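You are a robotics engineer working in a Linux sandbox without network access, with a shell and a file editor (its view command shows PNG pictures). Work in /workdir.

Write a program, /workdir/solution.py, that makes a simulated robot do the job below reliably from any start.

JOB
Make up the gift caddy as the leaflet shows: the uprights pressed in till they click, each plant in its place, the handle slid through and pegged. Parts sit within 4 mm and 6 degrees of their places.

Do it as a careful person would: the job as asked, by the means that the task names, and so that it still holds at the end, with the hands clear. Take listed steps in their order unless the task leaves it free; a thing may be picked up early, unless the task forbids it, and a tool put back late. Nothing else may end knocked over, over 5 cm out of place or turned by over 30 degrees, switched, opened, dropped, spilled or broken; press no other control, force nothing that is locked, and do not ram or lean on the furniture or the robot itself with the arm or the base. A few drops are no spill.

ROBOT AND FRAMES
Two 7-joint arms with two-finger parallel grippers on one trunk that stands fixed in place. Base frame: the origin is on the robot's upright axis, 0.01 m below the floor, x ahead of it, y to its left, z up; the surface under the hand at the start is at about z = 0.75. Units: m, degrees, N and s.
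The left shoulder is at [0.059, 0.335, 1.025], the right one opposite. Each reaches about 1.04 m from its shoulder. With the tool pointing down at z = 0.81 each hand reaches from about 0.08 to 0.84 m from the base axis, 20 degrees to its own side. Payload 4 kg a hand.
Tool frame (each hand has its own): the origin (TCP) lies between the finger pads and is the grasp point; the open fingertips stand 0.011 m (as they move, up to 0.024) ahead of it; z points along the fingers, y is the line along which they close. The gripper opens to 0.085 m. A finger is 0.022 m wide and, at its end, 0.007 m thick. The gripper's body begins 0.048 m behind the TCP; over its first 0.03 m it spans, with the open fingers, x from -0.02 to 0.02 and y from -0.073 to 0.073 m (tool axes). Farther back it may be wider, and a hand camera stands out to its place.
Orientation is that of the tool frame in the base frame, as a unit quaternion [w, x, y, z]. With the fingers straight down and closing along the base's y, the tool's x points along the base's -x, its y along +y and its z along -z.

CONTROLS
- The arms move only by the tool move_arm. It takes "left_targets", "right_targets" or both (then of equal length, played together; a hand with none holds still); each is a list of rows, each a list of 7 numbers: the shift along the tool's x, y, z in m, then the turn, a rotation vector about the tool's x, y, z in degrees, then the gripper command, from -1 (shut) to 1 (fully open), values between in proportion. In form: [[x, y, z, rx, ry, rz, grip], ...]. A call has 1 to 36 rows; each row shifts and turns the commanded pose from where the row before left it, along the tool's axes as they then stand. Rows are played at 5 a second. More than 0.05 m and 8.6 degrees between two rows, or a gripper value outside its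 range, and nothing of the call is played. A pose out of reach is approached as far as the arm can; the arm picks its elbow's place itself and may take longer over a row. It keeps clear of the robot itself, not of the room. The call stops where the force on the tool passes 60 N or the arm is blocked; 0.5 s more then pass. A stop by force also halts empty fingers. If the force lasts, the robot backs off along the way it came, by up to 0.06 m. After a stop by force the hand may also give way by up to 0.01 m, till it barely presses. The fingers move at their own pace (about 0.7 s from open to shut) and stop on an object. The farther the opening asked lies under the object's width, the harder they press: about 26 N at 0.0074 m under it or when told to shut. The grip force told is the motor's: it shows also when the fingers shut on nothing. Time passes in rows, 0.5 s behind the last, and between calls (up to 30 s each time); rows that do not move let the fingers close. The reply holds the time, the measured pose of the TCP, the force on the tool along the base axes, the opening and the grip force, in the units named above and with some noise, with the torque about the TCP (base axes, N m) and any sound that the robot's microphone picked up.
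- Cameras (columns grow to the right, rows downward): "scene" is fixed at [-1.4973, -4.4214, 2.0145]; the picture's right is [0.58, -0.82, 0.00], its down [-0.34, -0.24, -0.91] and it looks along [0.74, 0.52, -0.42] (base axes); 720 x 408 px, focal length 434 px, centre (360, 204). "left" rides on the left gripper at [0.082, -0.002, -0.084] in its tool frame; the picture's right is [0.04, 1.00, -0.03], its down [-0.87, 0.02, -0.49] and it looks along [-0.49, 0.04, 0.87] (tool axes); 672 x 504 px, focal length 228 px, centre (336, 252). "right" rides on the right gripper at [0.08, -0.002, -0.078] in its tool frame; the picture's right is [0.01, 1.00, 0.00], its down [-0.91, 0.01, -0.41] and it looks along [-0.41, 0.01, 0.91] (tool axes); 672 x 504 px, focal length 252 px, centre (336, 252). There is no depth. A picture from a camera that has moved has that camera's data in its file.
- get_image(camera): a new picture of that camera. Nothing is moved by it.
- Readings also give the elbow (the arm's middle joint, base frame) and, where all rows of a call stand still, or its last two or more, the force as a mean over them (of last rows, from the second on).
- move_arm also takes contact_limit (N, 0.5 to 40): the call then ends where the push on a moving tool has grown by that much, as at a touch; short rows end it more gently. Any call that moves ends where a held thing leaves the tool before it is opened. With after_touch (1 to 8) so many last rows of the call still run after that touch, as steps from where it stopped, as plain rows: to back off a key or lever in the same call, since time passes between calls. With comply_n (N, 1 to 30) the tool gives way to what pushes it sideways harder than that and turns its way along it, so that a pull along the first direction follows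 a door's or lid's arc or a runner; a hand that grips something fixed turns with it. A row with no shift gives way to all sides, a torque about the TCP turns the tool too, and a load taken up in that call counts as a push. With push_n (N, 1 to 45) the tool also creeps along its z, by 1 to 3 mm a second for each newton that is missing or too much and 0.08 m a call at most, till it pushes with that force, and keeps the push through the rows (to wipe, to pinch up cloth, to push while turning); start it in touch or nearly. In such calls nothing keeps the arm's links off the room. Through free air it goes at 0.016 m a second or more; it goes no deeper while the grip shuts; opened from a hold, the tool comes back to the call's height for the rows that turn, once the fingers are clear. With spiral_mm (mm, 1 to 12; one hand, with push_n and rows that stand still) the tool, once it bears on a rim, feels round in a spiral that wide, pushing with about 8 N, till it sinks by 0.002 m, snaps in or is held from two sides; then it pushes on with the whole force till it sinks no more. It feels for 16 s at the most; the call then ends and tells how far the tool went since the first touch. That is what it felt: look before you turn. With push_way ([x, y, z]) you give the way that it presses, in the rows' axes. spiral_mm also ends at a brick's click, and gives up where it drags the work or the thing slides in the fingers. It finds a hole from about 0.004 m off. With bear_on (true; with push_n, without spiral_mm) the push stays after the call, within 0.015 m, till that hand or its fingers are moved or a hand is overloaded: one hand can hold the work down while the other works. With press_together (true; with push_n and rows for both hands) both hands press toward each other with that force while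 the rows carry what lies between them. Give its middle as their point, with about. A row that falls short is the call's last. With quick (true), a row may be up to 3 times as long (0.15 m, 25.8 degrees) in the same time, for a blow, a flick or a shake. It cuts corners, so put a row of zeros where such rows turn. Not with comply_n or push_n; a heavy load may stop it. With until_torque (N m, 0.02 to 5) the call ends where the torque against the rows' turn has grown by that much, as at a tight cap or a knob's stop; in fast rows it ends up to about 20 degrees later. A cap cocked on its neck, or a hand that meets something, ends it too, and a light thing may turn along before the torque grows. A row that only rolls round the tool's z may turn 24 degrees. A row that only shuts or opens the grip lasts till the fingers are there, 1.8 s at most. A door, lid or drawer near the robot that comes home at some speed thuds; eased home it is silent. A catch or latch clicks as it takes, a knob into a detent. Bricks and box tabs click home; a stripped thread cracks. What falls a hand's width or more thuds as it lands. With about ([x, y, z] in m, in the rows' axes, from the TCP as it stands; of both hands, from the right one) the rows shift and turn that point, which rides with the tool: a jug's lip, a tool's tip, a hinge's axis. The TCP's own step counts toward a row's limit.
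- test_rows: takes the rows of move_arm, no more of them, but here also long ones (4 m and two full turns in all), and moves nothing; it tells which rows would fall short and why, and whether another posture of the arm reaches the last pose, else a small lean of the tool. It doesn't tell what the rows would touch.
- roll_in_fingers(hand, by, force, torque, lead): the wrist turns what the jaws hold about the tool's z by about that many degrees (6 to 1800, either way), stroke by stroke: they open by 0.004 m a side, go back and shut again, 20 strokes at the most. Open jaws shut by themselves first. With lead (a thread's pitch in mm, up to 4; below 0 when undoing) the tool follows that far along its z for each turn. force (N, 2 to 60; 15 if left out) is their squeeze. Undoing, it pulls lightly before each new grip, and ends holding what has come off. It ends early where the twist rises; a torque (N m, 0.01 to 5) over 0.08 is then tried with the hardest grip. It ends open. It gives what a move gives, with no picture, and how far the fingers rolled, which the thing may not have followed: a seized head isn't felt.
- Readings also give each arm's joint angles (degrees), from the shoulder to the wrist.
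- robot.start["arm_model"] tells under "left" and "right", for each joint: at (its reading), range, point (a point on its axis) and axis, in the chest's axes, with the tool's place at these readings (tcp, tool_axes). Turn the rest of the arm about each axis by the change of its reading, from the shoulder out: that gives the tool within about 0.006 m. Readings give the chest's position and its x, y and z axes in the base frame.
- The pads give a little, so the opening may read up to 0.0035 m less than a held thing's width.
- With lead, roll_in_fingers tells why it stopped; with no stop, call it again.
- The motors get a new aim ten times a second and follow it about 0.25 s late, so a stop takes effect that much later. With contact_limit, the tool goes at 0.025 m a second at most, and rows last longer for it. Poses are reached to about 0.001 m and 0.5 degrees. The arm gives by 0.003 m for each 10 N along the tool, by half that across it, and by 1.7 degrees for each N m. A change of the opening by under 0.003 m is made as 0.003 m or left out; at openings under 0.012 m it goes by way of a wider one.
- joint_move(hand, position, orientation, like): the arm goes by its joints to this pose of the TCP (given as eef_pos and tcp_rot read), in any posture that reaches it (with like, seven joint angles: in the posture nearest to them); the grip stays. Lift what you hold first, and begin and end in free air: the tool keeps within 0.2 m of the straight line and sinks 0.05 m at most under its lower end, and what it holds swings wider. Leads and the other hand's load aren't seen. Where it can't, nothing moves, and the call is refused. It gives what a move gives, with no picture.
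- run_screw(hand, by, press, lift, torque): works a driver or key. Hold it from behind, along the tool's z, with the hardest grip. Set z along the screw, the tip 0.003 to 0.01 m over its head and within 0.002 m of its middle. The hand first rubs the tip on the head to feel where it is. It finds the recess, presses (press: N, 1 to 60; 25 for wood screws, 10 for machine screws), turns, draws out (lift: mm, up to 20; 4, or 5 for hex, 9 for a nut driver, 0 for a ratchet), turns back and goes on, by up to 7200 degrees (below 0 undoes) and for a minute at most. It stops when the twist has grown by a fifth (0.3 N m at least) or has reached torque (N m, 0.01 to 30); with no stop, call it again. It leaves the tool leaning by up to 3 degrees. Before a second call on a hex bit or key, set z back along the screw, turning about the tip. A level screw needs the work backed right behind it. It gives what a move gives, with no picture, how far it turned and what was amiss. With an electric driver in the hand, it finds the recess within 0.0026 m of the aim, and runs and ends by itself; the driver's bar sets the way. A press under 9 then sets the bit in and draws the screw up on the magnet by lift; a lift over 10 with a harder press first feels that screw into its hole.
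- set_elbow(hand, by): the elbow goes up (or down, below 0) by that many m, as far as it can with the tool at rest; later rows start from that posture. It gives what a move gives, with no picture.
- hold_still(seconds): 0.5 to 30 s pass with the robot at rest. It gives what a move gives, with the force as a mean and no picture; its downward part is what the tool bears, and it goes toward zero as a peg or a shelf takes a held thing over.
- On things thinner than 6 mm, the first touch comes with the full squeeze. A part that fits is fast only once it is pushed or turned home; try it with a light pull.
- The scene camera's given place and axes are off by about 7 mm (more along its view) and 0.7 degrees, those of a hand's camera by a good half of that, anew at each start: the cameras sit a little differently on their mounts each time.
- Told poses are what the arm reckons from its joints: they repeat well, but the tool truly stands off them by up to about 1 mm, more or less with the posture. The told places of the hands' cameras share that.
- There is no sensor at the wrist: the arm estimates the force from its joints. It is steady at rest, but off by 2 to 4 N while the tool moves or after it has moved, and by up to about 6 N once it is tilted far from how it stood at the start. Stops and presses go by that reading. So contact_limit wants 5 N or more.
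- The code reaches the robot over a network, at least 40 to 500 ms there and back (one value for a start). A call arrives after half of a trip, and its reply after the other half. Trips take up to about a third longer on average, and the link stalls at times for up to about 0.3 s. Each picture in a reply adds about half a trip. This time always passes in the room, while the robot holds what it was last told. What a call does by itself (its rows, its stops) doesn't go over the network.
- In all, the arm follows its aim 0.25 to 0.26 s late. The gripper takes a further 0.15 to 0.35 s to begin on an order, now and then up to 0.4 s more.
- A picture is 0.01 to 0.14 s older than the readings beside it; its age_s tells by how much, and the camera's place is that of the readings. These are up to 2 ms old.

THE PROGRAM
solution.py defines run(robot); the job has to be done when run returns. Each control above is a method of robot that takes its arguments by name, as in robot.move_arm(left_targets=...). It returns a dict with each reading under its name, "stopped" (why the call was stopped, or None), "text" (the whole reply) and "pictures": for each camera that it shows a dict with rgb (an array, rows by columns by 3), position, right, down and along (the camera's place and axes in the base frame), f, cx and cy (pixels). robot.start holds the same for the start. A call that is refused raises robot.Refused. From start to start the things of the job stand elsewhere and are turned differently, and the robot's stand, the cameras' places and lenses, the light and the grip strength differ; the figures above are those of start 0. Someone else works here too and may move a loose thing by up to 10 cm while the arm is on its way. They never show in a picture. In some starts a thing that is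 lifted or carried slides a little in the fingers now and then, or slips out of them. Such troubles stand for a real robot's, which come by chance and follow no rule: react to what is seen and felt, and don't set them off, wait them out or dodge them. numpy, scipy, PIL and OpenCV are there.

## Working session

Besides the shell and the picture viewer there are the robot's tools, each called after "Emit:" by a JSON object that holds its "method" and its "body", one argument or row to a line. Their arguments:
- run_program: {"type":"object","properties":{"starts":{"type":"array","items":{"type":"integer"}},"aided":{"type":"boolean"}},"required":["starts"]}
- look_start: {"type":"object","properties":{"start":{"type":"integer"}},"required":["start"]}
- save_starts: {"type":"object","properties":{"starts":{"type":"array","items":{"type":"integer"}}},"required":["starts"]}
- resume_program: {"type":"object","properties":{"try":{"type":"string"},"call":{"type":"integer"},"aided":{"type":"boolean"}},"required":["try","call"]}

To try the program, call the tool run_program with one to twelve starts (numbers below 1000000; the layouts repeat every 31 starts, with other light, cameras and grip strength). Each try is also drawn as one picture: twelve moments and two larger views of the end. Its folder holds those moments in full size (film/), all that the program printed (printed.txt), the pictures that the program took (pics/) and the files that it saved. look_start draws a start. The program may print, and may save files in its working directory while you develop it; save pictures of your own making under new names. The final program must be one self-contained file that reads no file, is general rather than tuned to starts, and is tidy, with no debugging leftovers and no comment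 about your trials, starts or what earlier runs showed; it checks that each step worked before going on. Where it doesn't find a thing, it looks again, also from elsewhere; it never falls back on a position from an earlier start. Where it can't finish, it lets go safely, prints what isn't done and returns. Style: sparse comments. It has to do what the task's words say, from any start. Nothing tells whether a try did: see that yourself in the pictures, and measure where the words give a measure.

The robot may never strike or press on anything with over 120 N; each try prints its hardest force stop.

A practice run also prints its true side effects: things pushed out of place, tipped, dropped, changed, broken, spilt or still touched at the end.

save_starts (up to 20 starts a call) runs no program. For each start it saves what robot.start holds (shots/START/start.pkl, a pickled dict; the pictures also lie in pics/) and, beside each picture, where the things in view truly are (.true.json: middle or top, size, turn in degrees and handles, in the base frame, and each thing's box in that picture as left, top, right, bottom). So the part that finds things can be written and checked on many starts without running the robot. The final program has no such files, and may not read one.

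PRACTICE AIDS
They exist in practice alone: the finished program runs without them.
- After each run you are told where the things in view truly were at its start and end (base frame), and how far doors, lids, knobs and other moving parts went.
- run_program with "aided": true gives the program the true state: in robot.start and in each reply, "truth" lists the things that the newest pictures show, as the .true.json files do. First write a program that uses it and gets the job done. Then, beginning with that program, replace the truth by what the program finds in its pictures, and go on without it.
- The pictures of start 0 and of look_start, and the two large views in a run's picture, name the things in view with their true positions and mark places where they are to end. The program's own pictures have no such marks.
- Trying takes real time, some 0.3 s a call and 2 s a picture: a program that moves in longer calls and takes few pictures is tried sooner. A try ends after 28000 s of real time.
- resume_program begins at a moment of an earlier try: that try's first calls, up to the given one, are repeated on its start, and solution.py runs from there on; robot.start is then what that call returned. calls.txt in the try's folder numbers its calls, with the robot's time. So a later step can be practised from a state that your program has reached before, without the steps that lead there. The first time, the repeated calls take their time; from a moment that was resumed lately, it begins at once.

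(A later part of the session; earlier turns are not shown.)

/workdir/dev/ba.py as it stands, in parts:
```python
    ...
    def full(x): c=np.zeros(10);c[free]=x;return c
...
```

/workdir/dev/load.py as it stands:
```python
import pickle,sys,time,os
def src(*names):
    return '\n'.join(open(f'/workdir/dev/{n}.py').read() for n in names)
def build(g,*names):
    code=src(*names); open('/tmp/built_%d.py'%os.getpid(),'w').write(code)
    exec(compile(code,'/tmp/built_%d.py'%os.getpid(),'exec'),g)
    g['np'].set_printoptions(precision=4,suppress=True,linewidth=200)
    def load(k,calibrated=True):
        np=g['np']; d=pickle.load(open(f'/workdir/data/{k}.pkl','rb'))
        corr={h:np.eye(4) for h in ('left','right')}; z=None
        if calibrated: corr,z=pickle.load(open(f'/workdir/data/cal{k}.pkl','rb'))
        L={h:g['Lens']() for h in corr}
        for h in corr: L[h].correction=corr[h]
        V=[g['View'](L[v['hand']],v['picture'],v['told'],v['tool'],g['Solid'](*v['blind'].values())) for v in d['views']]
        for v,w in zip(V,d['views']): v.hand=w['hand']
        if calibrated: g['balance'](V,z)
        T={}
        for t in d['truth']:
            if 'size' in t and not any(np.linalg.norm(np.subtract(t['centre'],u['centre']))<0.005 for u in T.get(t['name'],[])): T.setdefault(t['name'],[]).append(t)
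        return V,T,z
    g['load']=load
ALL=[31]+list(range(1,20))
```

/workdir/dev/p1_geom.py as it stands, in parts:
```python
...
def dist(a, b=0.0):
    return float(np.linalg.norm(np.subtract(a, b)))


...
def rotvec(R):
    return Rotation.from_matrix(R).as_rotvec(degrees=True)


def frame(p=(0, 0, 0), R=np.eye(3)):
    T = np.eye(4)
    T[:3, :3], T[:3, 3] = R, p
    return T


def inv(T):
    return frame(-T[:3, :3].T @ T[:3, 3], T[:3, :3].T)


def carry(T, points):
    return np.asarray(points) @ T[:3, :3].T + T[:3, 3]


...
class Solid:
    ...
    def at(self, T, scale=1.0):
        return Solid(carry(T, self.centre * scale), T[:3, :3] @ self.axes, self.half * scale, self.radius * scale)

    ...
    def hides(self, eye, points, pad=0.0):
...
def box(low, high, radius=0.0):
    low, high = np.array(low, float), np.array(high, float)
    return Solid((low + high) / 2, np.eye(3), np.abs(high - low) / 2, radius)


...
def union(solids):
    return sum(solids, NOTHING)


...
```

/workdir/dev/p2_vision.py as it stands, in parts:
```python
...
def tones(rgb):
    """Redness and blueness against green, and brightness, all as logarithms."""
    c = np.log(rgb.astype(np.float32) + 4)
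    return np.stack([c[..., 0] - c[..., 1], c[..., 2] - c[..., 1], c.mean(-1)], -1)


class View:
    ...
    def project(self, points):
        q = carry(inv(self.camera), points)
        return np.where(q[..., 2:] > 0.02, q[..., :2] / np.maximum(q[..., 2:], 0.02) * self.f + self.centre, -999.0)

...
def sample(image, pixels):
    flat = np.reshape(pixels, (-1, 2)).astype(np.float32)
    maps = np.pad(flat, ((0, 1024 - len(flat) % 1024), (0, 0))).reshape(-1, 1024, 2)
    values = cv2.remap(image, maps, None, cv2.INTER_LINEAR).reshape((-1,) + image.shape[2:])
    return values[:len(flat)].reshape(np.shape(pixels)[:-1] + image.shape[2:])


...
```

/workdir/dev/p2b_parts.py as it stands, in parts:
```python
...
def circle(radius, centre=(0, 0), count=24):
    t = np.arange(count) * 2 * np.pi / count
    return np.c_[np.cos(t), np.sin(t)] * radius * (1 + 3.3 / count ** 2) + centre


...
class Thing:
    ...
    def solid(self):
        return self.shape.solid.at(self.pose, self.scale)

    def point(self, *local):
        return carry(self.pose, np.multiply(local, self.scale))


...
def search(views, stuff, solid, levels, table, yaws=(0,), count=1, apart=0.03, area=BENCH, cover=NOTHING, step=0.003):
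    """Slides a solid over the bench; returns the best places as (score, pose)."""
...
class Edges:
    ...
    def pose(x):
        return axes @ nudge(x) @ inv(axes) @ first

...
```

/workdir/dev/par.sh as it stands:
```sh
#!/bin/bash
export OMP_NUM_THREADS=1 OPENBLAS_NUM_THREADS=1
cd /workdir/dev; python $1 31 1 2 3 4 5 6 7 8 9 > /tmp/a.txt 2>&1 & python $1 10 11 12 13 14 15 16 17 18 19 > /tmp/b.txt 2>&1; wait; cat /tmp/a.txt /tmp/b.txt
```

View /workdir/pics/m.png

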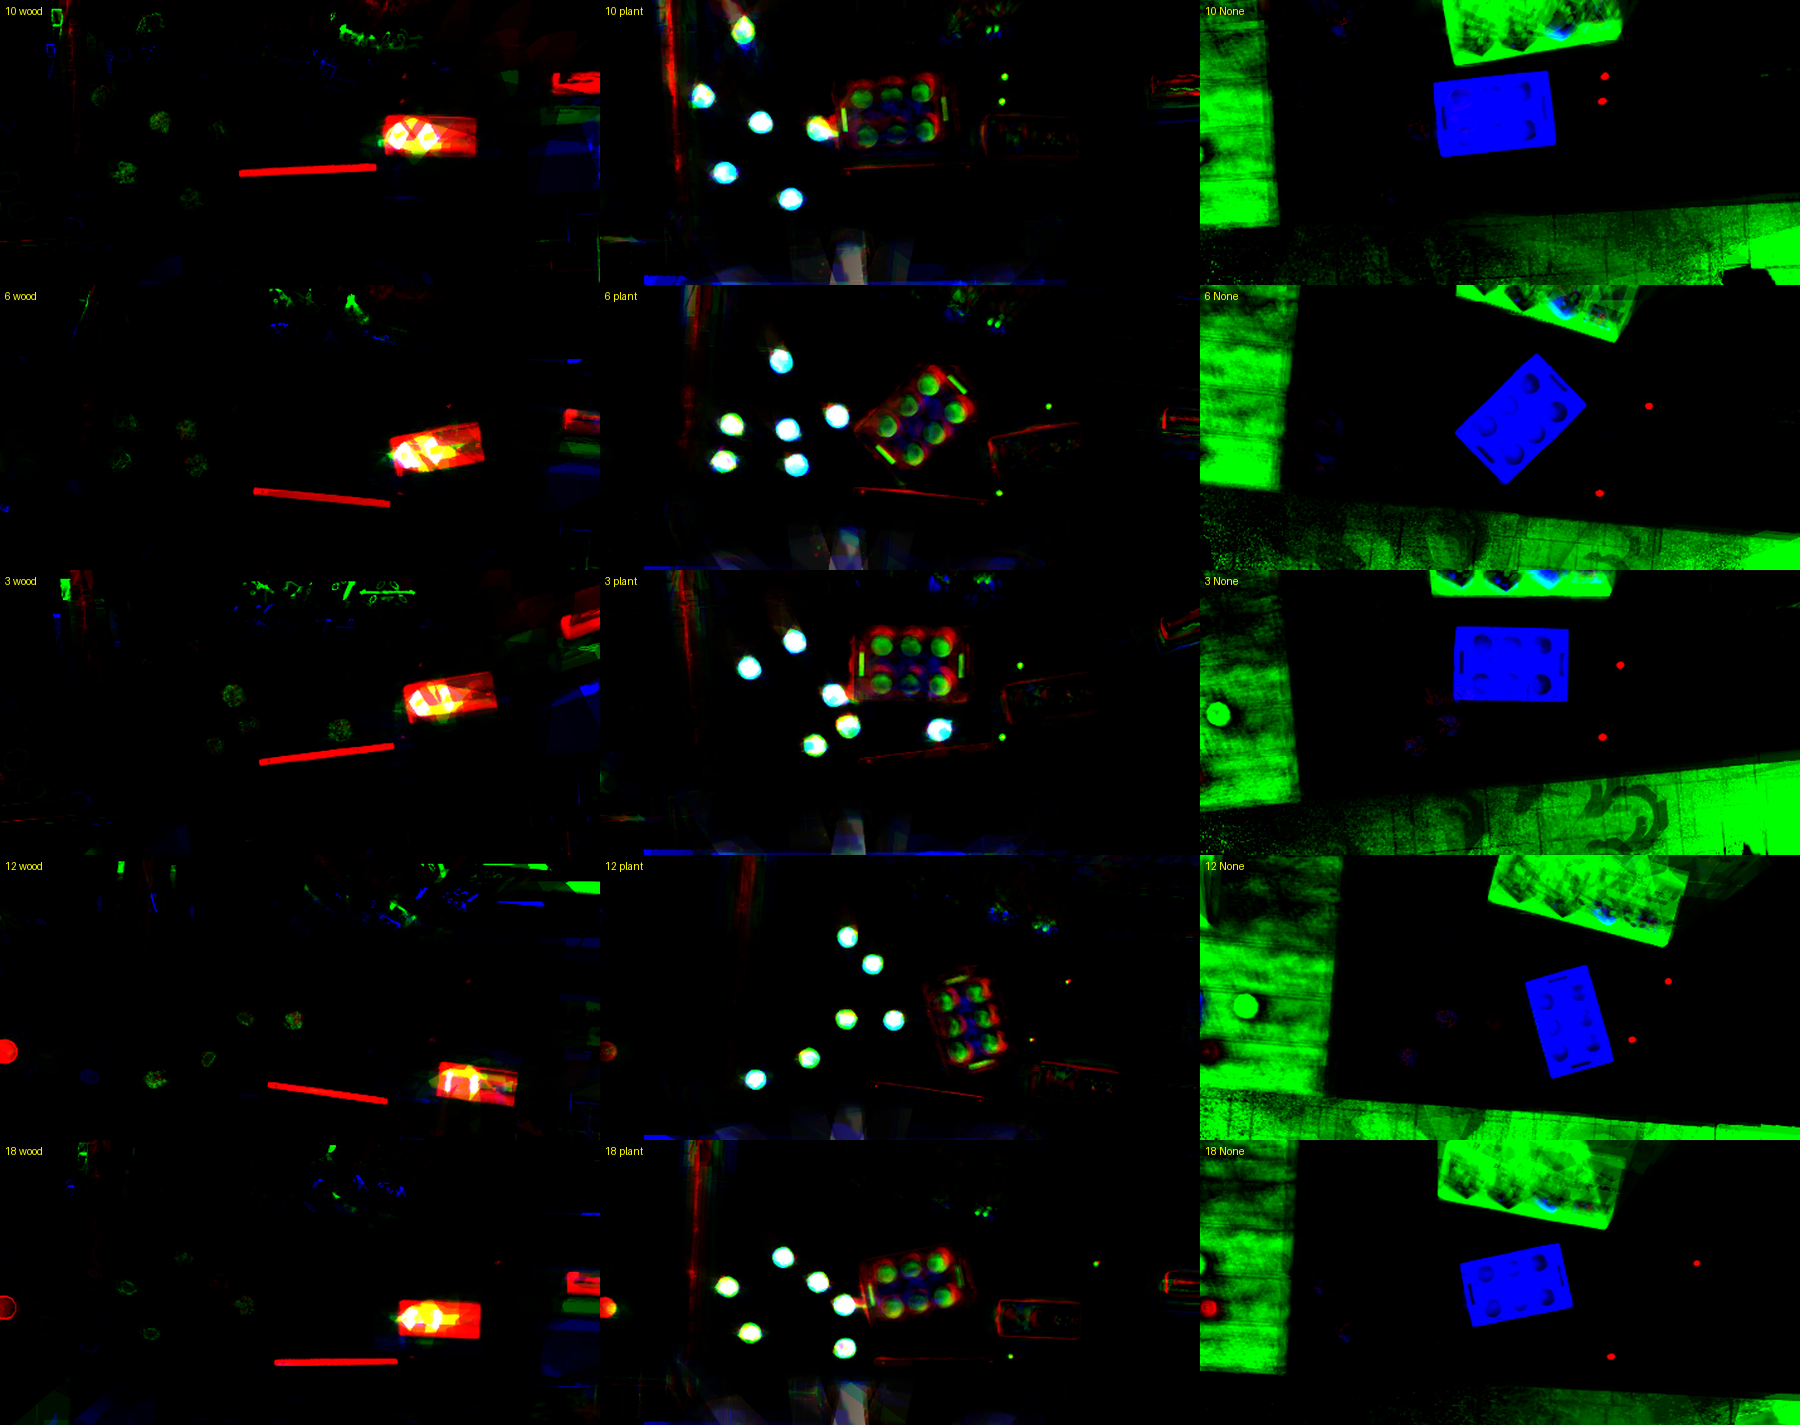

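```bash
cd /workdir/dev && cat > t_find2.py <<'E'
from load import *
build(globals(),'p1_geom','p2_vision','p2b_parts','p3_arm')
cv2.setNumThreads(1)
def err(th,L,c,sym=180):
    p=th.point(*c); t=min(L,key=lambda t:dist(t['centre'][:2],p[:2])); e=(p-t['centre'])*1000
    return e,t
for k in ([int(a) for a in sys.argv[1:]] or ALL):
    V,T,z=load(k); t0=time.time(); out=[str(k)]; s=T['handle bar'][0]['size'][0]/.308
    sc,P=search(V,'paper',box((0.005,-.21,0),(0.03,.21,.1)),[0.015],z,range(-45,46,3),area=((0.66,-0.65),(1.05,0.4)),step=0.004)[0]
    L=Thing(LEAFLET,P); q=fit(V,L,(20,20,3,.03,5,10),(20,12,6,3,2),stretch=0.06,axes=P)
    out.append('L %.2f %.2f s %.3f lean %.1f dz %.1f'%(sc,q,L.scale,25+rotvec((inv(P)@L.pose)[:3,:3])[1],(L.pose[2,3]-z)*1000))
    if 'leaflet' in T: t=T['leaflet'][0]; out.append('[%.3f %.3f %.3f]'%(t['size'][0]/.42/L.scale,t['size'][2]/L.scale,(L.point(.292*np.sin(np.radians(25)),0,.292*np.cos(np.radians(25)))[2]-z)/L.scale))
    S=search(V,'plant',PLANT.solid.at(frame(),s),[0.02,0.05,0.085],z,count=8,apart=0.045,cover=L.solid)
    out.append('P %.2f %.2f'%(S[5][0],S[6][0]))
    PL=[Thing(PLANT,P,s) for sc,P in S[:6]]; TP=T['mini heather']+T['mini cyclamen']
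    e0=max(dist(err(p,TP,(0,0,0))[0][:2]) for p in PL)
    Q=[fit(V,p,(5,5,.1,.03,.03,0),(4,3,2),cover=union(o.solid for o in PL if o is not p)) for p in PL]
    out.append('e %.1f -> %.1f q %.2f'%(e0,max(dist(err(p,TP,(0,0,0))[0][:2]) for p in PL),min(Q)))
    F=[]
    for p in PL:
        t=err(p,TP,(0,0,0))[1]; cls='red' if 'cyc' in t['name'] else 'white' if t['size'][2]/s<.1363 else 'purple'
        f=[]
        for zz in (0.075,0.105):
            pts=carry(p.pose,np.c_[np.r_[circle(0.004,count=6),circle(0.01,count=12)],np.full(18,zz)]*s)
            C=np.concatenate([(tones(sample(v.smooth,v.project(pts)))-v.lens.cast)[(sample(v.clear,v.project(pts))>.9)&~union(o.solid for o in PL if o is not p).hides(v.eye,pts,0.004)] for v in V])
            f+=list(np.median(C,0))
        F.append((cls,f))
    pickle.dump(F,open(f'/tmp/plants{k}.pkl','wb'))
    S=search(V,'red',PEG.solid.at(frame(),s),[0.035*s],z,count=3,apart=0.02,cover=L.solid,step=0.002)
    PG=[Thing(PEG,P,s) for sc,P in S[:2]]
    e0=max(dist(err(p,T['handle peg'],(0,0,0))[0][:2]) for p in PG)
    Q=[fit(V,p,(5,5,.1,.03,.03,0),(4,3,2)) for p in PG]
    out.append('G %.2f %.2f e %.1f -> %.1f q %.2f'%(S[1][0],S[2][0],e0,max(dist(err(p,T['handle peg'],(0,0,0))[0][:2]) for p in PG),min(Q)))
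    print(*out,'%.0fs'%(time.time()-t0),flush=True)
E
./par.sh t_find.py | cut -c1-60 | head -3; ./par.sh t_find2.py; python - <<'E'
import pickle,numpy as np
F=[f for k in [31]+list(range(1,20)) for f in pickle.load(open(f'/tmp/plants{k}.pkl','rb'))]
for c in ('white','purple','red'):
    a=np.array([f for n,f in F if n==c]); print(c,len(a),a.min(0).round(2),a.max(0).round(2))
E
```

```text
31 0.74/0.53 0.69/0.44 0.34/0.34 dz -0.8 ds -0.3 m 0.19 (-0.
1 0.72/0.52 0.71/0.47 0.38/0.27 dz -0.1 ds -0.3 m 0.17 (0.2 
2 0.67/0.47 0.64/0.41 0.35/0.31 dz -1.9 ds 0.7 m 0.29 (-0.3 
31 L 0.55 0.92 s 1.049 lean 29.4 dz 3.7 [0.996 0.264 0.258] P 0.59 0.19 e 5.0 -> 2.2 q 0.50 G 0.74 0.10 e 1.0 -> 0.8 q 0.64 2s
1 L 0.54 0.89 s 0.942 lean 29.3 dz 3.3 [0.998 0.264 0.258] P 0.65 0.12 e 3.2 -> 1.8 q 0.72 G 0.89 0.11 e 1.4 -> 0.4 q 0.74 2s
2 L 0.55 0.67 s 1.081 lean 28.7 dz 0.9 [0.996 0.265 0.257] P 0.66 0.17 e 4.1 -> 2.1 q 0.53 G 0.70 0.33 e 1.4 -> 0.3 q 0.63 2s
3 L 0.52 0.88 s 1.029 lean 29.5 dz 3.8 [0.997 0.265 0.258] P 0.76 0.17 e 2.2 -> 1.0 q 0.65 G 0.74 0.09 e 1.0 -> 0.3 q 0.78 2s
4 L 0.55 0.89 s 1.065 lean 29.3 dz 3.5 [0.997 0.265 0.258] P 0.74 0.23 e 5.1 -> 3.5 q 0.55 G 0.91 0.07 e 1.0 -> 0.9 q 0.73 2s
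5 L 0.59 0.88 s 1.056 lean 29.7 dz 4.8 [0.996 0.264 0.258] P 0.78 0.25 e 3.2 -> 2.6 q 0.69 G 0.79 0.71 e 2.2 -> 1.9 q 0.70 2s
6 L 0.58 0.86 s 0.963 lean 29.5 dz 3.2 [0.999 0.265 0.257] P 0.78 0.18 e 2.8 -> 1.4 q 0.77 G 0.69 0.04 e 1.0 -> 1.2 q 0.77 2s
7 L 0.47 0.83 s 0.938 lean 28.7 dz 2.4 P 0.69 0.30 e 2.2 -> 1.1 q 0.72 G 0.72 0.46 e 1.0 -> 1.0 q 0.81 2s
8 L 0.57 0.93 s 1.063 lean 29.9 dz 4.5 [0.997 0.264 0.257] P 0.68 0.21 e 3.2 -> 1.4 q 0.66 G 0.61 0.09 e 1.4 -> 1.0 q 0.77 2s
9 L 0.57 0.46 s 0.988 lean 21.8 dz 3.9 P 0.60 0.20 e 2.8 -> 4.1 q 0.56 G 0.67 0.19 e 1.4 -> 1.1 q 0.76 2s
10 L 0.56 0.83 s 0.964 lean 29.6 dz 4.2 [0.997 0.264 0.258] P 0.61 0.19 e 5.0 -> 2.8 q 0.49 G 0.78 0.10 e 2.8 -> 2.0 q 0.67 2s
11 L 0.58 0.83 s 1.080 lean 29.5 dz 4.4 [0.999 0.265 0.258] P 0.71 0.35 e 6.0 -> 3.1 q 0.61 G 0.66 0.57 e 3.0 -> 1.8 q 0.55 2s
12 L 0.60 0.90 s 1.053 lean 29.4 dz 3.2 [0.999 0.265 0.257] P 0.72 0.16 e 2.8 -> 2.4 q 0.74 G 0.91 0.16 e 1.0 -> 1.4 q 0.80 2s
13 L 0.59 0.91 s 0.965 lean 29.9 dz 3.4 [0.997 0.264 0.257] P 0.66 0.21 e 2.0 -> 3.0 q 0.65 G 0.79 0.68 e 1057.0 -> 1057.6 q 0.43 2s
14 L 0.52 0.30 s 0.990 lean 20.0 dz 1.9 P 0.69 0.35 e 2.2 -> 2.0 q 0.51 G 0.84 0.50 e 2.8 -> 1.6 q 0.67 2s
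15 L 0.56 0.83 s 1.032 lean 29.6 dz 3.9 P 0.66 0.15 e 3.0 -> 2.3 q 0.71 G 0.77 0.21 e 1.4 -> 0.8 q 0.68 2s
16 L 0.59 0.93 s 0.933 lean 29.4 dz 3.0 [0.996 0.264 0.258] P 0.73 0.23 e 2.0 -> 2.0 q 0.71 G 0.72 0.06 e 1.0 -> 1.1 q 0.76 2s
17 L 0.55 0.87 s 1.033 lean 29.6 dz 5.7 [1.000 0.265 0.259] P 0.70 0.20 e 3.6 -> 2.1 q 0.74 G 0.92 0.06 e 1.0 -> 0.9 q 0.76 2s
18 L 0.59 0.93 s 0.984 lean 29.7 dz 4.2 [0.997 0.264 0.258] P 0.75 0.32 e 2.8 -> 1.3 q 0.63 G 0.80 0.47 e 1.4 -> 1.1 q 0.60 2s
19 L 0.57 0.88 s 1.013 lean 29.5 dz 3.1 P 0.73 0.21 e 4.1 -> 2.1 q 0.59 G 0.81 0.39 e 1.4 -> 0.7 q 0.78 2s
white 40 [-0.09 -0.1  -1.11 -0.08 -0.06 -0.84] [-0.01 -0.02 -0.51 -0.01 -0.   -0.39]
purple 40 [ 0.36  0.23 -1.71  0.33  0.2  -1.41] [ 0.66  0.49 -1.13  0.6   0.44 -0.92]
red 40 [-0.17 -0.28 -1.35  1.09 -0.23 -1.54] [ 0.13 -0.1  -0.88  1.87  0.66 -1.17]
```

```bash
cd /workdir && ls && cat p1_geom.py
```

```text
data
dev
pics
runs
shots
solution.py
start0cat: p1_geom.py: No such file or directory
```

```bash
cd /workdir && cat p2_vision.py p3_arm.py
```

```text
cat: p2_vision.py: No such file or directory
cat: p3_arm.py: No such file or directory
```

```bash
cd /workdir && cat p2b_parts.py
```

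```text
cat: p2b_parts.py: No such file or directory
```

```bash
cd /workdir/dev && ls && cat p1_geom.py
```

```text
ba.py
e1.py
e2.py
e3.py
e4.py
e5.py
e6.py
e7.py
load.py
m2.py
meas.py
mont.py
p1_geom.py
p2_vision.py
p2b_parts.py
p3_arm.py
par.sh
t1.py
t_cal.py
t_col.py
t_find.py
t_find2.py
t_fing.py
t_fing2.py
t_fing3.py
t_mask.py
t_sift.py
t_slice.py
tab.py
tab.txt
x_base.py
"""Makes up the gift caddy: uprights, plants, handle bar and pegs."""
import itertools
from functools import cached_property, lru_cache

import cv2
import numpy as np
from scipy import ndimage
from scipy.optimize import least_squares
from scipy.spatial.transform import Rotation

HANDS = ("left", "right")
SIDE = {"left": 1, "right": -1}
OTHER = {"left": "right", "right": "left"}
X, Y, Z = np.eye(3)
OPEN = 0.085


# ---------------------------------------------------------------- geometry

def unit(v):
    v = np.asarray(v, float)
    return v / (np.linalg.norm(v, axis=-1, keepdims=True) + 1e-12)


def dist(a, b=0.0):
    return float(np.linalg.norm(np.subtract(a, b)))


def turn(axis, degrees):
    return Rotation.from_rotvec(np.multiply(axis, degrees), degrees=True).as_matrix()


def rotvec(R):
    return Rotation.from_matrix(R).as_rotvec(degrees=True)


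def frame(p=(0, 0, 0), R=np.eye(3)):
    T = np.eye(4)
    T[:3, :3], T[:3, 3] = R, p
    return T


def inv(T):
    return frame(-T[:3, :3].T @ T[:3, 3], T[:3, :3].T)


def carry(T, points):
    return np.asarray(points) @ T[:3, :3].T + T[:3, 3]


def shifted(T, by):
    return frame(T[:3, 3] + by, T[:3, :3])


def heading(v):
    return float(np.degrees(np.arctan2(v[1], v[0])))


def level(degrees):
    return turn(Z, degrees)[:, 0]


def angle(a, b):
    return np.degrees(np.arccos(np.clip(np.sum(unit(a) * unit(b), -1), -1, 1)))


def swing(a, b):
    """The least rotation that takes direction a to b."""
    axis = np.cross(a, b)
    return turn(unit(axis) if dist(axis) > 1e-9 else unit(np.cross(a, (0.3, 0.5, 0.8))), angle(a, b))


def tool_down(yaw, pitch=0.0):
    return turn(Z, yaw) @ turn(Y, -pitch) @ np.diag([-1.0, 1.0, -1.0])


class Solid:
    """A union of rounded boxes."""

    def __init__(self, centre, axes, half, radius):
        self.centre, self.axes = np.reshape(centre, (-1, 3)), np.reshape(axes, (-1, 3, 3))
        self.half, self.radius = np.reshape(half, (-1, 3)), np.reshape(radius, -1)

    def __add__(self, other):
        return Solid(*(np.concatenate([a, b]) for a, b in zip(vars(self).values(), vars(other).values())))

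    def at(self, T, scale=1.0):
        return Solid(carry(T, self.centre * scale), T[:3, :3] @ self.axes, self.half * scale, self.radius * scale)

    def each(self):
        return zip(self.centre, self.axes, self.half, self.radius)

    def distance(self, points, beyond=0.1):
        flat = np.reshape(points, (-1, 3))
        best = np.full(len(flat), beyond)
        for c, R, h, r in self.each():
            span = np.abs(R) @ h + r + beyond
            near = np.flatnonzero(np.abs(flat[:, 2] - c[2]) < span[2])
            near = near[(np.abs(flat[near, 0] - c[0]) < span[0]) & (np.abs(flat[near, 1] - c[1]) < span[1])]
            q = np.abs((flat[near] - c) @ R) - h
            d = np.sqrt((np.maximum(q, 0) ** 2).sum(1)) + np.minimum(q.max(1, initial=-1), 0) - r
            best[near] = np.minimum(best[near], d)
        return best.reshape(np.shape(points)[:-1])

    def hides(self, eye, points, pad=0.0):
        rays = np.reshape(points, (-1, 3)) - eye
        hidden = np.zeros(len(rays), bool)
        for c, R, h, r in self.each():
            if r > 0 and not h.any():
                t = np.clip(rays @ (c - eye) / (rays ** 2).sum(1), 0, 1)
                hidden |= np.linalg.norm(eye + t[:, None] * rays - c, axis=1) < r + pad
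                continue
            o, d, h = (eye - c) @ R, rays @ R + 1e-12, h + r + pad
            a, b = (-h - o) / d, (h - o) / d
            enter, leave = np.minimum(a, b).max(1), np.maximum(a, b).min(1)
            hidden |= (enter < leave) & (enter > 0) & (enter < 1)
        return hidden.reshape(np.shape(points)[:-1])

    def balls(self, step=0.012):
        """Points along the boxes' edges, each with its box's radius."""
        points, radii = [], []
        for c, R, h, r in self.each():
            ticks = [np.linspace(-e, e, int(np.ceil(2 * e / max(step, 0.6 * r))) + 1) for e in h]
            grid = np.array(list(itertools.product(*ticks)))
            grid = grid[(np.abs(grid) >= h - 1e-9).sum(1) >= 2]
            points.append(grid @ R.T + c)
            radii.append(np.full(len(grid), r))
        return np.concatenate(points), np.concatenate(radii)


NOTHING = Solid([], [], [], [])


def box(low, high, radius=0.0):
    low, high = np.array(low, float), np.array(high, float)
    return Solid((low + high) / 2, np.eye(3), np.abs(high - low) / 2, radius)


def rod(a, b, radius):
    return Solid(np.add(a, b) / 2, swing(Z, np.subtract(b, a)), (0, 0, dist(a, b) / 2), radius)


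def ball(centre, radius):
    return box(centre, centre, radius)


def union(solids):
    return sum(solids, NOTHING)


# ---------------------------------------------------------------- the robot's shape and reach

def fingertip(width):
    return float(np.interp(width, [0, 0.03, 0.05, 0.064, 0.075, 0.085], [0.024, 0.0235, 0.021, 0.018, 0.015, 0.011]))


@lru_cache(None)
def fingers(mm):
    w, tip = mm / 2000, fingertip(mm / 1000)
    joint = np.array([np.interp(mm, [0, 30, 64, 85], v) for v in
                      ([0.054, 0.058, 0.062, 0.064], [-0.062, -0.070, -0.082, -0.090])])
    parts = [box((-0.02, -0.031, -0.095), (0.02, 0.031, -0.048))]
    for s in (1, -1):
        def link(a, b, half_x, half_y):
            a, b = np.array([0, s * a[0], a[1]]), np.array([0, s * b[0], b[1]])
            z = unit(b - a)
            return Solid((a + b) / 2, np.c_[X, np.cross(z, X), z], (half_x, half_y, dist(a, b) / 2 + 0.006), 0.0)
        parts += [box((-0.011, s * w, tip - 0.006), (0.011, s * (w + 0.0075), tip)),
                  box((-0.011, s * w, tip - 0.04), (0.011, s * (w + 0.012), tip - 0.006)),
                  link((w + 0.024, tip - 0.049), joint, 0.0135, 0.007),
                  link((w + 0.009, tip - 0.044), (0.0127, -0.083), 0.0195, 0.006)]
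    return union(parts)


HAND_BODY = rod((0, 0, -0.122), (0, 0, -0.27), 0.039)
HAND_CAMERAS = (box((0.07, -0.014, -0.11), (0.092, 0.014, -0.086), 0.01) + rod((0.04, 0, -0.12), (0.07, 0, -0.11), 0.01)
                + box((0.04, -0.036, -0.158), (0.068, 0.036, -0.138), 0.011))


@lru_cache(None)
def hand_balls(mm):
    return (fingers(mm) + HAND_BODY + HAND_CAMERAS).balls()


def hand_solid(width):
    return fingers(round(width * 1000)) + HAND_BODY


UPPER_ARM, FOREARM, WRIST_TO_TCP = 0.420, 0.3135, 0.3095
JOINT_LOW = np.array([-175, -126, -175, 12, -175, -117, -175.0])
JOINT_HIGH = np.array([175, 126, 175, 145, 175, 117, 175.0])
FLANGE = np.diag([-1.0, -1.0, 1.0])


def zyz(a, b, c):
    angles = np.stack(np.broadcast_arrays(a, b, c), -1)
    return Rotation.from_euler("ZYZ", angles.reshape(-1, 3), degrees=True).as_matrix().reshape(angles.shape + (3,))


def zyz_angles(R, branch):
    a = np.arctan2(branch * R[..., 1, 2], branch * R[..., 0, 2])
    c = np.arctan2(branch * R[..., 2, 1], -branch * R[..., 2, 0])
    return np.degrees(a), branch * np.degrees(np.arccos(np.clip(R[..., 2, 2], -1, 1))), np.degrees(c)


class Chain:
    """An arm as a ball shoulder, an elbow and a ball wrist. A style is (elbow swivel, shoulder branch, wrist branch)."""
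    STYLES = np.array(list(itertools.product((-35, -20, -5, 10, 25, 40, 55, 70), (1, -1), (1, -1))), float)

    def __init__(self, side, shoulder):
        self.side, self.shoulder = side, shoulder

    def forward(self, q):
        """Tool poses, elbows and wrists."""
        q, s = np.moveaxis(np.asarray(q, float), -1, 0), self.side
        upper = zyz(-s * q[0], q[1], s * q[2])
        fore = upper @ zyz(0.0, q[3], 0.0)
        R = fore @ zyz(s * q[4], q[5], s * q[6]) @ FLANGE
        elbow = self.shoulder + UPPER_ARM * upper[..., 2]
        wrist = elbow + FOREARM * fore[..., 2]
        T = np.zeros(R.shape[:-2] + (4, 4))
        T[..., :3, :3], T[..., :3, 3], T[..., 3, 3] = R, wrist + WRIST_TO_TCP * R[..., 2], 1
        return T, elbow, wrist

    def inverse(self, T, style):
        """Joint angles; the elbow's is zero where the pose is out of reach."""
        reach = T[..., :3, 3] - WRIST_TO_TCP * T[..., :3, 2] - self.shoulder
        d = np.clip(np.linalg.norm(reach, axis=-1, keepdims=True), 0.12, UPPER_ARM + FOREARM - 1e-6)
        u, swivel = unit(reach), np.radians(style[..., :1])
        up = unit(Z - u * u[..., 2:])
        out = np.cos(swivel) * up + np.sin(swivel) * self.side * np.cross(up, u)
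        along = (UPPER_ARM ** 2 - FOREARM ** 2 + d ** 2) / (2 * d)
        z = (u * along + out * np.sqrt(np.maximum(UPPER_ARM ** 2 - along ** 2, 0))) / UPPER_ARM
        y = np.cross(out, u)
        upper = np.stack([np.cross(y, z), y, z], -1)
        j4 = np.degrees(np.arccos((d[..., 0] ** 2 - UPPER_ARM ** 2 - FOREARM ** 2) / (2 * UPPER_ARM * FOREARM)))
        j1, j2, j3 = zyz_angles(upper, style[..., 1])
        fore = upper @ zyz(0.0, j4, 0.0)
        j5, j6, j7 = zyz_angles(np.swapaxes(fore, -1, -2) @ T[..., :3, :3] @ FLANGE, style[..., 2])
        s = self.side
        return np.stack(np.broadcast_arrays(-s * j1, j2, s * j3, j4, s * j5, j6, s * j7), -1)

    def ease(self, q):
        """1 for a posture well clear of the joints' ends and of lock-ups, below 0 for one that won't do."""
        room = (np.minimum(q - JOINT_LOW, JOINT_HIGH - q) - (10, 5, 10, 6, 10, 4, 10)) / (25, 20, 25, 20, 25, 12, 25)
        locks = (np.abs(q[..., [1, 5]]) - 10) / 14
        return np.minimum(np.minimum(room.min(-1), locks.min(-1)), 1.0)

    def styles(self, poses):
        """For each style: the joint angles along the poses, and what holding that style is worth."""
        q = self.inverse(np.reshape(poses, (1, -1, 4, 4)), self.STYLES[:, None])
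        ease = self.ease(q).min(1)
        ease[np.abs(np.diff(q, axis=1)).max((1, 2), initial=0) > 60] = -1
        worth = ease - np.abs(self.STYLES[:, 0] - 10) / 120 - np.abs(q[:, 0, [0, 2, 4]]).sum(1) / 700 + 2
        return q, np.where(ease > 0, worth, -1.0)

    def balls(self, elbow, wrist):
        t = np.linspace(0, 1, 7)[:, None]
        elbow, wrist = elbow[..., None, :], wrist[..., None, :]
        points = np.concatenate([wrist + t * (elbow - wrist), elbow + t[1:5] * (self.shoulder - elbow)], axis=-2)
        return points, np.full(11, 0.056)


def blend(A, B, step=0.04, degrees=7.0):
    """Poses on the straight way from A (left out) to B."""
    spin = rotvec(A[:3, :3].T @ B[:3, :3])
    n = int(max(dist(A[:3, 3], B[:3, 3]) / step, dist(spin) / degrees)) + 1
    t = np.arange(1, n + 1)[:, None] / n
    poses = np.tile(np.eye(4), (n, 1, 1))
    poses[:, :3, :3] = A[:3, :3] @ Rotation.from_rotvec(t * spin, degrees=True).as_matrix()
    poses[:, :3, 3] = A[:3, 3] + t * (B[:3, 3] - A[:3, 3])
    return poses
```

```bash
cd /workdir/dev && cat p2_vision.py p3_arm.py
```

```text
# ---------------------------------------------------------------- pictures

class Lens:
    """What is learnt about a hand camera: the error of its mount, its colour cast and the bench's brightness."""

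    def __init__(self):
        self.correction, self.cast = np.eye(4), np.zeros(3, np.float32)


def ramp(x, low, high):
    return np.clip((x - low) / (high - low), 0, 1).astype(np.float32)


def tones(rgb):
    """Redness and blueness against green, and brightness, all as logarithms."""
    c = np.log(rgb.astype(np.float32) + 4)
    return np.stack([c[..., 0] - c[..., 1], c[..., 2] - c[..., 1], c.mean(-1)], -1)


class View:
    """A picture with its camera. `blind` is what of the robot may stand in its way."""

    def __init__(self, lens, picture, told, tool, blind):
        self.lens, self.told, self.tool, self.blind = lens, told, tool, blind
        self.rgb = np.asarray(picture["rgb"], np.uint8)
        self.f, self.centre = float(picture["f"]), np.array([picture["cx"], picture["cy"]]) - 0.5
        self.size = np.array(self.rgb.shape[1::-1])

    @property
    def camera(self):
        return self.told @ self.lens.correction

    @property
    def eye(self):
        return self.camera[:3, 3]

    def project(self, points):
        q = carry(inv(self.camera), points)
        return np.where(q[..., 2:] > 0.02, q[..., :2] / np.maximum(q[..., 2:], 0.02) * self.f + self.centre, -999.0)

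    def rays(self, pixels):
        flat = (pixels - self.centre) / self.f
        return unit(np.concatenate([flat, np.ones_like(flat[..., :1])], -1)) @ self.camera[:3, :3].T

    def on_level(self, pixels, z):
        rays = self.rays(pixels)
        return self.eye + rays * (z - self.eye[2]) / np.minimum(rays[..., 2:], -1e-3)

    def framed(self, pixels, margin=3):
        return ((pixels > margin) & (pixels < self.size - 1 - margin)).all(-1)

    @cached_property
    def clear(self):
        """1 where the robot is not in the picture."""
        u, v = np.meshgrid(*(np.arange(1.5, n, 4) for n in self.size))
        free = ~self.blind.hides(self.eye, self.on_level(np.stack([u, v], -1), 0.7), 0.002)
        return cv2.erode(cv2.resize(free.astype(np.float32), tuple(self.size)), np.ones((3, 3)))

    @cached_property
    def smooth(self):
        return cv2.GaussianBlur(self.rgb.astype(np.float32), (0, 0), 0.7)

    @cached_property
    def masks(self):
        """How much each pixel looks like each kind of stuff, from 0 to 1."""
        a, b, light = np.moveaxis(tones(self.smooth) - self.lens.cast, -1, 0)
        gloom = cv2.morphologyEx(light, cv2.MORPH_OPEN, np.ones((7, 7)))
        lit = ramp(light, -1.2, -0.9)
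        red = ramp(a, 0.38, 0.55) * ramp(a - b, 0.25, 0.4) * lit
        wood = ramp(a - b, 0.1, 0.2) * ramp(a, -0.05, 0.03) * lit * (1 - red)
        green = ramp(-a, 0.06, 0.13) * ramp(-b, -0.03, 0.03) * ramp(gloom, -1.1, -0.8)
        bench = ramp(b - a, 0.08, 0.16) * ramp(b, -0.03, 0.03) * ramp(gloom, -0.65, -0.4)
        pale = ramp(np.hypot(a, b), 0.13, 0.08) * ramp(gloom, -0.4, -0.2)
        bloom = ramp(a, 0.15, 0.3) * ramp(b, -0.02, 0.1)
        plant = np.maximum(ramp(gloom, -0.45, -0.7) * (1 - wood) * (1 - green), np.maximum(red, bloom))
        return dict(red=red, wood=wood, green=green, bench=bench, pale=pale, plant=plant, paper=pale * ramp(light, 0.15, 0.35))


def sample(image, pixels):
    flat = np.reshape(pixels, (-1, 2)).astype(np.float32)
    maps = np.pad(flat, ((0, 1024 - len(flat) % 1024), (0, 0))).reshape(-1, 1024, 2)
    values = cv2.remap(image, maps, None, cv2.INTER_LINEAR).reshape((-1,) + image.shape[2:])
    return values[:len(flat)].reshape(np.shape(pixels)[:-1] + image.shape[2:])


def ground(low, high, step, z):
    """A grid of points on a level; x runs down its rows."""
    x, y = np.meshgrid(np.arange(low[0], high[0], step), np.arange(low[1], high[1], step), indexing="ij")
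    return np.stack([x, y, np.full_like(x, z)], -1)


def crossing(eyes, rays):
    """The points nearest to bundles of rays (axis -2 runs over a bundle)."""
    across = np.eye(3) - rays[..., :, None] * rays[..., None, :]
    return np.linalg.solve(across.sum(-3) + 1e-9 * np.eye(3), (across @ eyes[..., None]).sum(-3))[..., 0]


BENCH, WALL = ((0.28, -0.85), (0.96, 0.58)), 1.04


def balance(views, table):
    """Finds each camera's cast from the palest things, and its brightness from the bench."""
    for lens in dict.fromkeys(v.lens for v in views):
        own = [v for v in views if v.lens is lens]
        pixels = np.concatenate([cv2.blur(v.rgb, (3, 3))[::4, ::4].reshape(-1, 3) for v in own])
        pale = tones(pixels[pixels.max(1) < 250])
        pale = pale[pale[:, 2] > np.percentile(pale[:, 2], 93)]
        grid = ground((0.42, -0.65), (0.8, 0.4), 0.01, table)
        bench = np.concatenate([sample(v.rgb, v.project(grid))[sample(v.clear, v.project(grid)) > 0.9] for v in own])
        bench = tones(bench) - np.median(pale, 0) * (1, 1, 0)
        blue = bench[:, 1] - bench[:, 0] >= np.percentile(bench[:, 1] - bench[:, 0], 55)
        lens.cast = np.r_[np.median(pale, 0)[:2], np.median(bench[blue, 2])].astype(np.float32)


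# ---------------------------------------------------------------- the arms

class Trouble(Exception):
    """A step didn't go as planned."""


class Arm:
    def __init__(self, rig, name):
        self.rig, self.name = rig, name
        start = rig.reply
        axes = np.array(start["chest axes"], float).T
        self.shoulder = np.array(start["chest position"]) + axes @ np.array([0.059, 0.333 * SIDE[name], 0.0])
        self.chain = Chain(SIDE[name], self.shoulder)
        self.aim = self.pose
        self.opening = float(np.clip(self.width, 0, OPEN))
        self.correction = np.eye(4)
        self.mounts = []
        self.held = None

    def reading(self, key):
        return self.rig.reply[f"{self.name}_{key}"]

    @property
    def pose(self):
        w, x, y, z = self.reading("tcp_rot")
        return frame(self.reading("eef_pos"), Rotation.from_quat([x, y, z, w]).as_matrix())

    @property
    def width(self):
        return float(self.reading("grip_width"))

    @property
    def force(self):
        return np.array(self.reading("contact_force"), float)

    @property
    def told_mount(self):
        mounts = np.array(self.mounts)
        return frame(mounts[:, :3, 3].mean(0), Rotation.from_matrix(mounts[:, :3, :3]).mean().as_matrix())

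    @property
    def mount(self):
        return self.told_mount @ self.correction

    @property
    def joints(self):
        return np.array(self.reading("joint angles"), float)

    def solid(self):
        T, elbow = self.pose, np.array(self.reading("elbow"))
        wrist = carry(T, (0, 0, -WRIST_TO_TCP))
        return ((hand_solid(self.width) + HAND_CAMERAS).at(T) + rod(wrist, elbow, 0.056)
                + rod(elbow, self.shoulder, 0.056) + rod(self.shoulder, self.shoulder - 0.3 * Z, 0.056))

    def rows(self, poses):
        rows, last = [], self.aim
        for T in poses:
            step = inv(last) @ T
            rows.append([float(v) for v in (*step[:3, 3], *rotvec(step[:3, :3]), 2 * self.opening / OPEN - 1)])
            last = T
        return rows

    def play(self, poses, loaded=False, **options):
        """Runs through the poses; returns why it stopped early, or None."""
        for i in range(0, len(poses), 36):
            part = poses[i:i + 36]
            reply = self.rig.call("move_arm", **{f"{self.name}_targets": self.rows(part)}, **options)
            short = next((f"{k}: {v}" for k, v in reply.items() if "out of reach" in k), None)
            why = reply["stopped"] or short
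            off = inv(part[-1]) @ self.pose
            if why or (not loaded and (dist(off[:3, 3]) > 0.003 or dist(rotvec(off[:3, :3])) > 1.5)):
                self.aim = self.pose
            else:
                self.aim = part[-1] @ frame(off[:3, 3] * 0.2 * (not loaded), turn(rotvec(off[:3, :3]), 0.2 * (not loaded)))
            if why:
                return why
        return None

    def line(self, goal, step=0.04, degrees=7.0, **options):
        return self.play(blend(self.aim, goal, step, degrees), **options)

    def rest(self, rows=1, **options):
        return self.play([self.aim] * rows, **options)

    def grip(self, opening, **options):
        self.opening = float(np.clip(opening, 0, OPEN))
        self.rest(2, **options)
        return self.width

    def swing_to(self, goal, joints):
        """Goes by the joints; returns why it didn't get there, or None."""
        x, y, z, w = Rotation.from_matrix(goal[:3, :3]).as_quat()
        try:
            reply = self.rig.call("joint_move", hand=self.name, position=[float(v) for v in goal[:3, 3]],
                                  orientation=[float(v) for v in (w, x, y, z)], like=[float(v) for v in joints])
        except self.rig.robot.Refused as refusal:
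            return f"refused: {refusal}"
        off = inv(goal) @ self.pose
        arrived = not reply["stopped"] and dist(off[:3, 3]) < 0.004 and dist(rotvec(off[:3, :3])) < 2
        self.aim = goal if arrived else self.pose
        return reply["stopped"]

    def reaches(self, poses):
        """Asks the robot whether it can follow the poses."""
        keep = np.unique(np.linspace(-1, len(poses) - 1, min(len(poses), 30) + 1).round().astype(int))[1:]
        try:
            reply = self.rig.robot.test_rows(**{f"{self.name}_targets": self.rows([poses[i] for i in keep])})
        except self.rig.robot.Refused:
            return True
        return not any("fall short" in key for key in reply)

    def snap(self):
        picture = self.rig.call("get_image", camera=self.name)["pictures"][self.name]
        return self.view_of(picture)

    def view_of(self, picture):
        U, _, V = np.linalg.svd(np.c_[picture["right"], picture["down"], picture["along"]])
        told = frame(picture["position"], U @ V)
        self.mounts.append(inv(self.pose) @ told)
        tool = told @ inv(self.told_mount)
        blind = hand_solid(self.width).at(tool) + self.rig.arms[OTHER[self.name]].solid()
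        return View(self.name, picture, told, self.correction, tool, blind)


class Rig:
    def __init__(self, robot):
        self.robot, self.reply = robot, dict(robot.start)
        self.heard = []
        self.arms = {hand: Arm(self, hand) for hand in HANDS}

    def call(self, control, **arguments):
        reply = getattr(self.robot, control)(**arguments)
        self.reply.update(reply)
        self.heard += [str(reply["heard"])] if reply.get("heard") else []
        return reply
```

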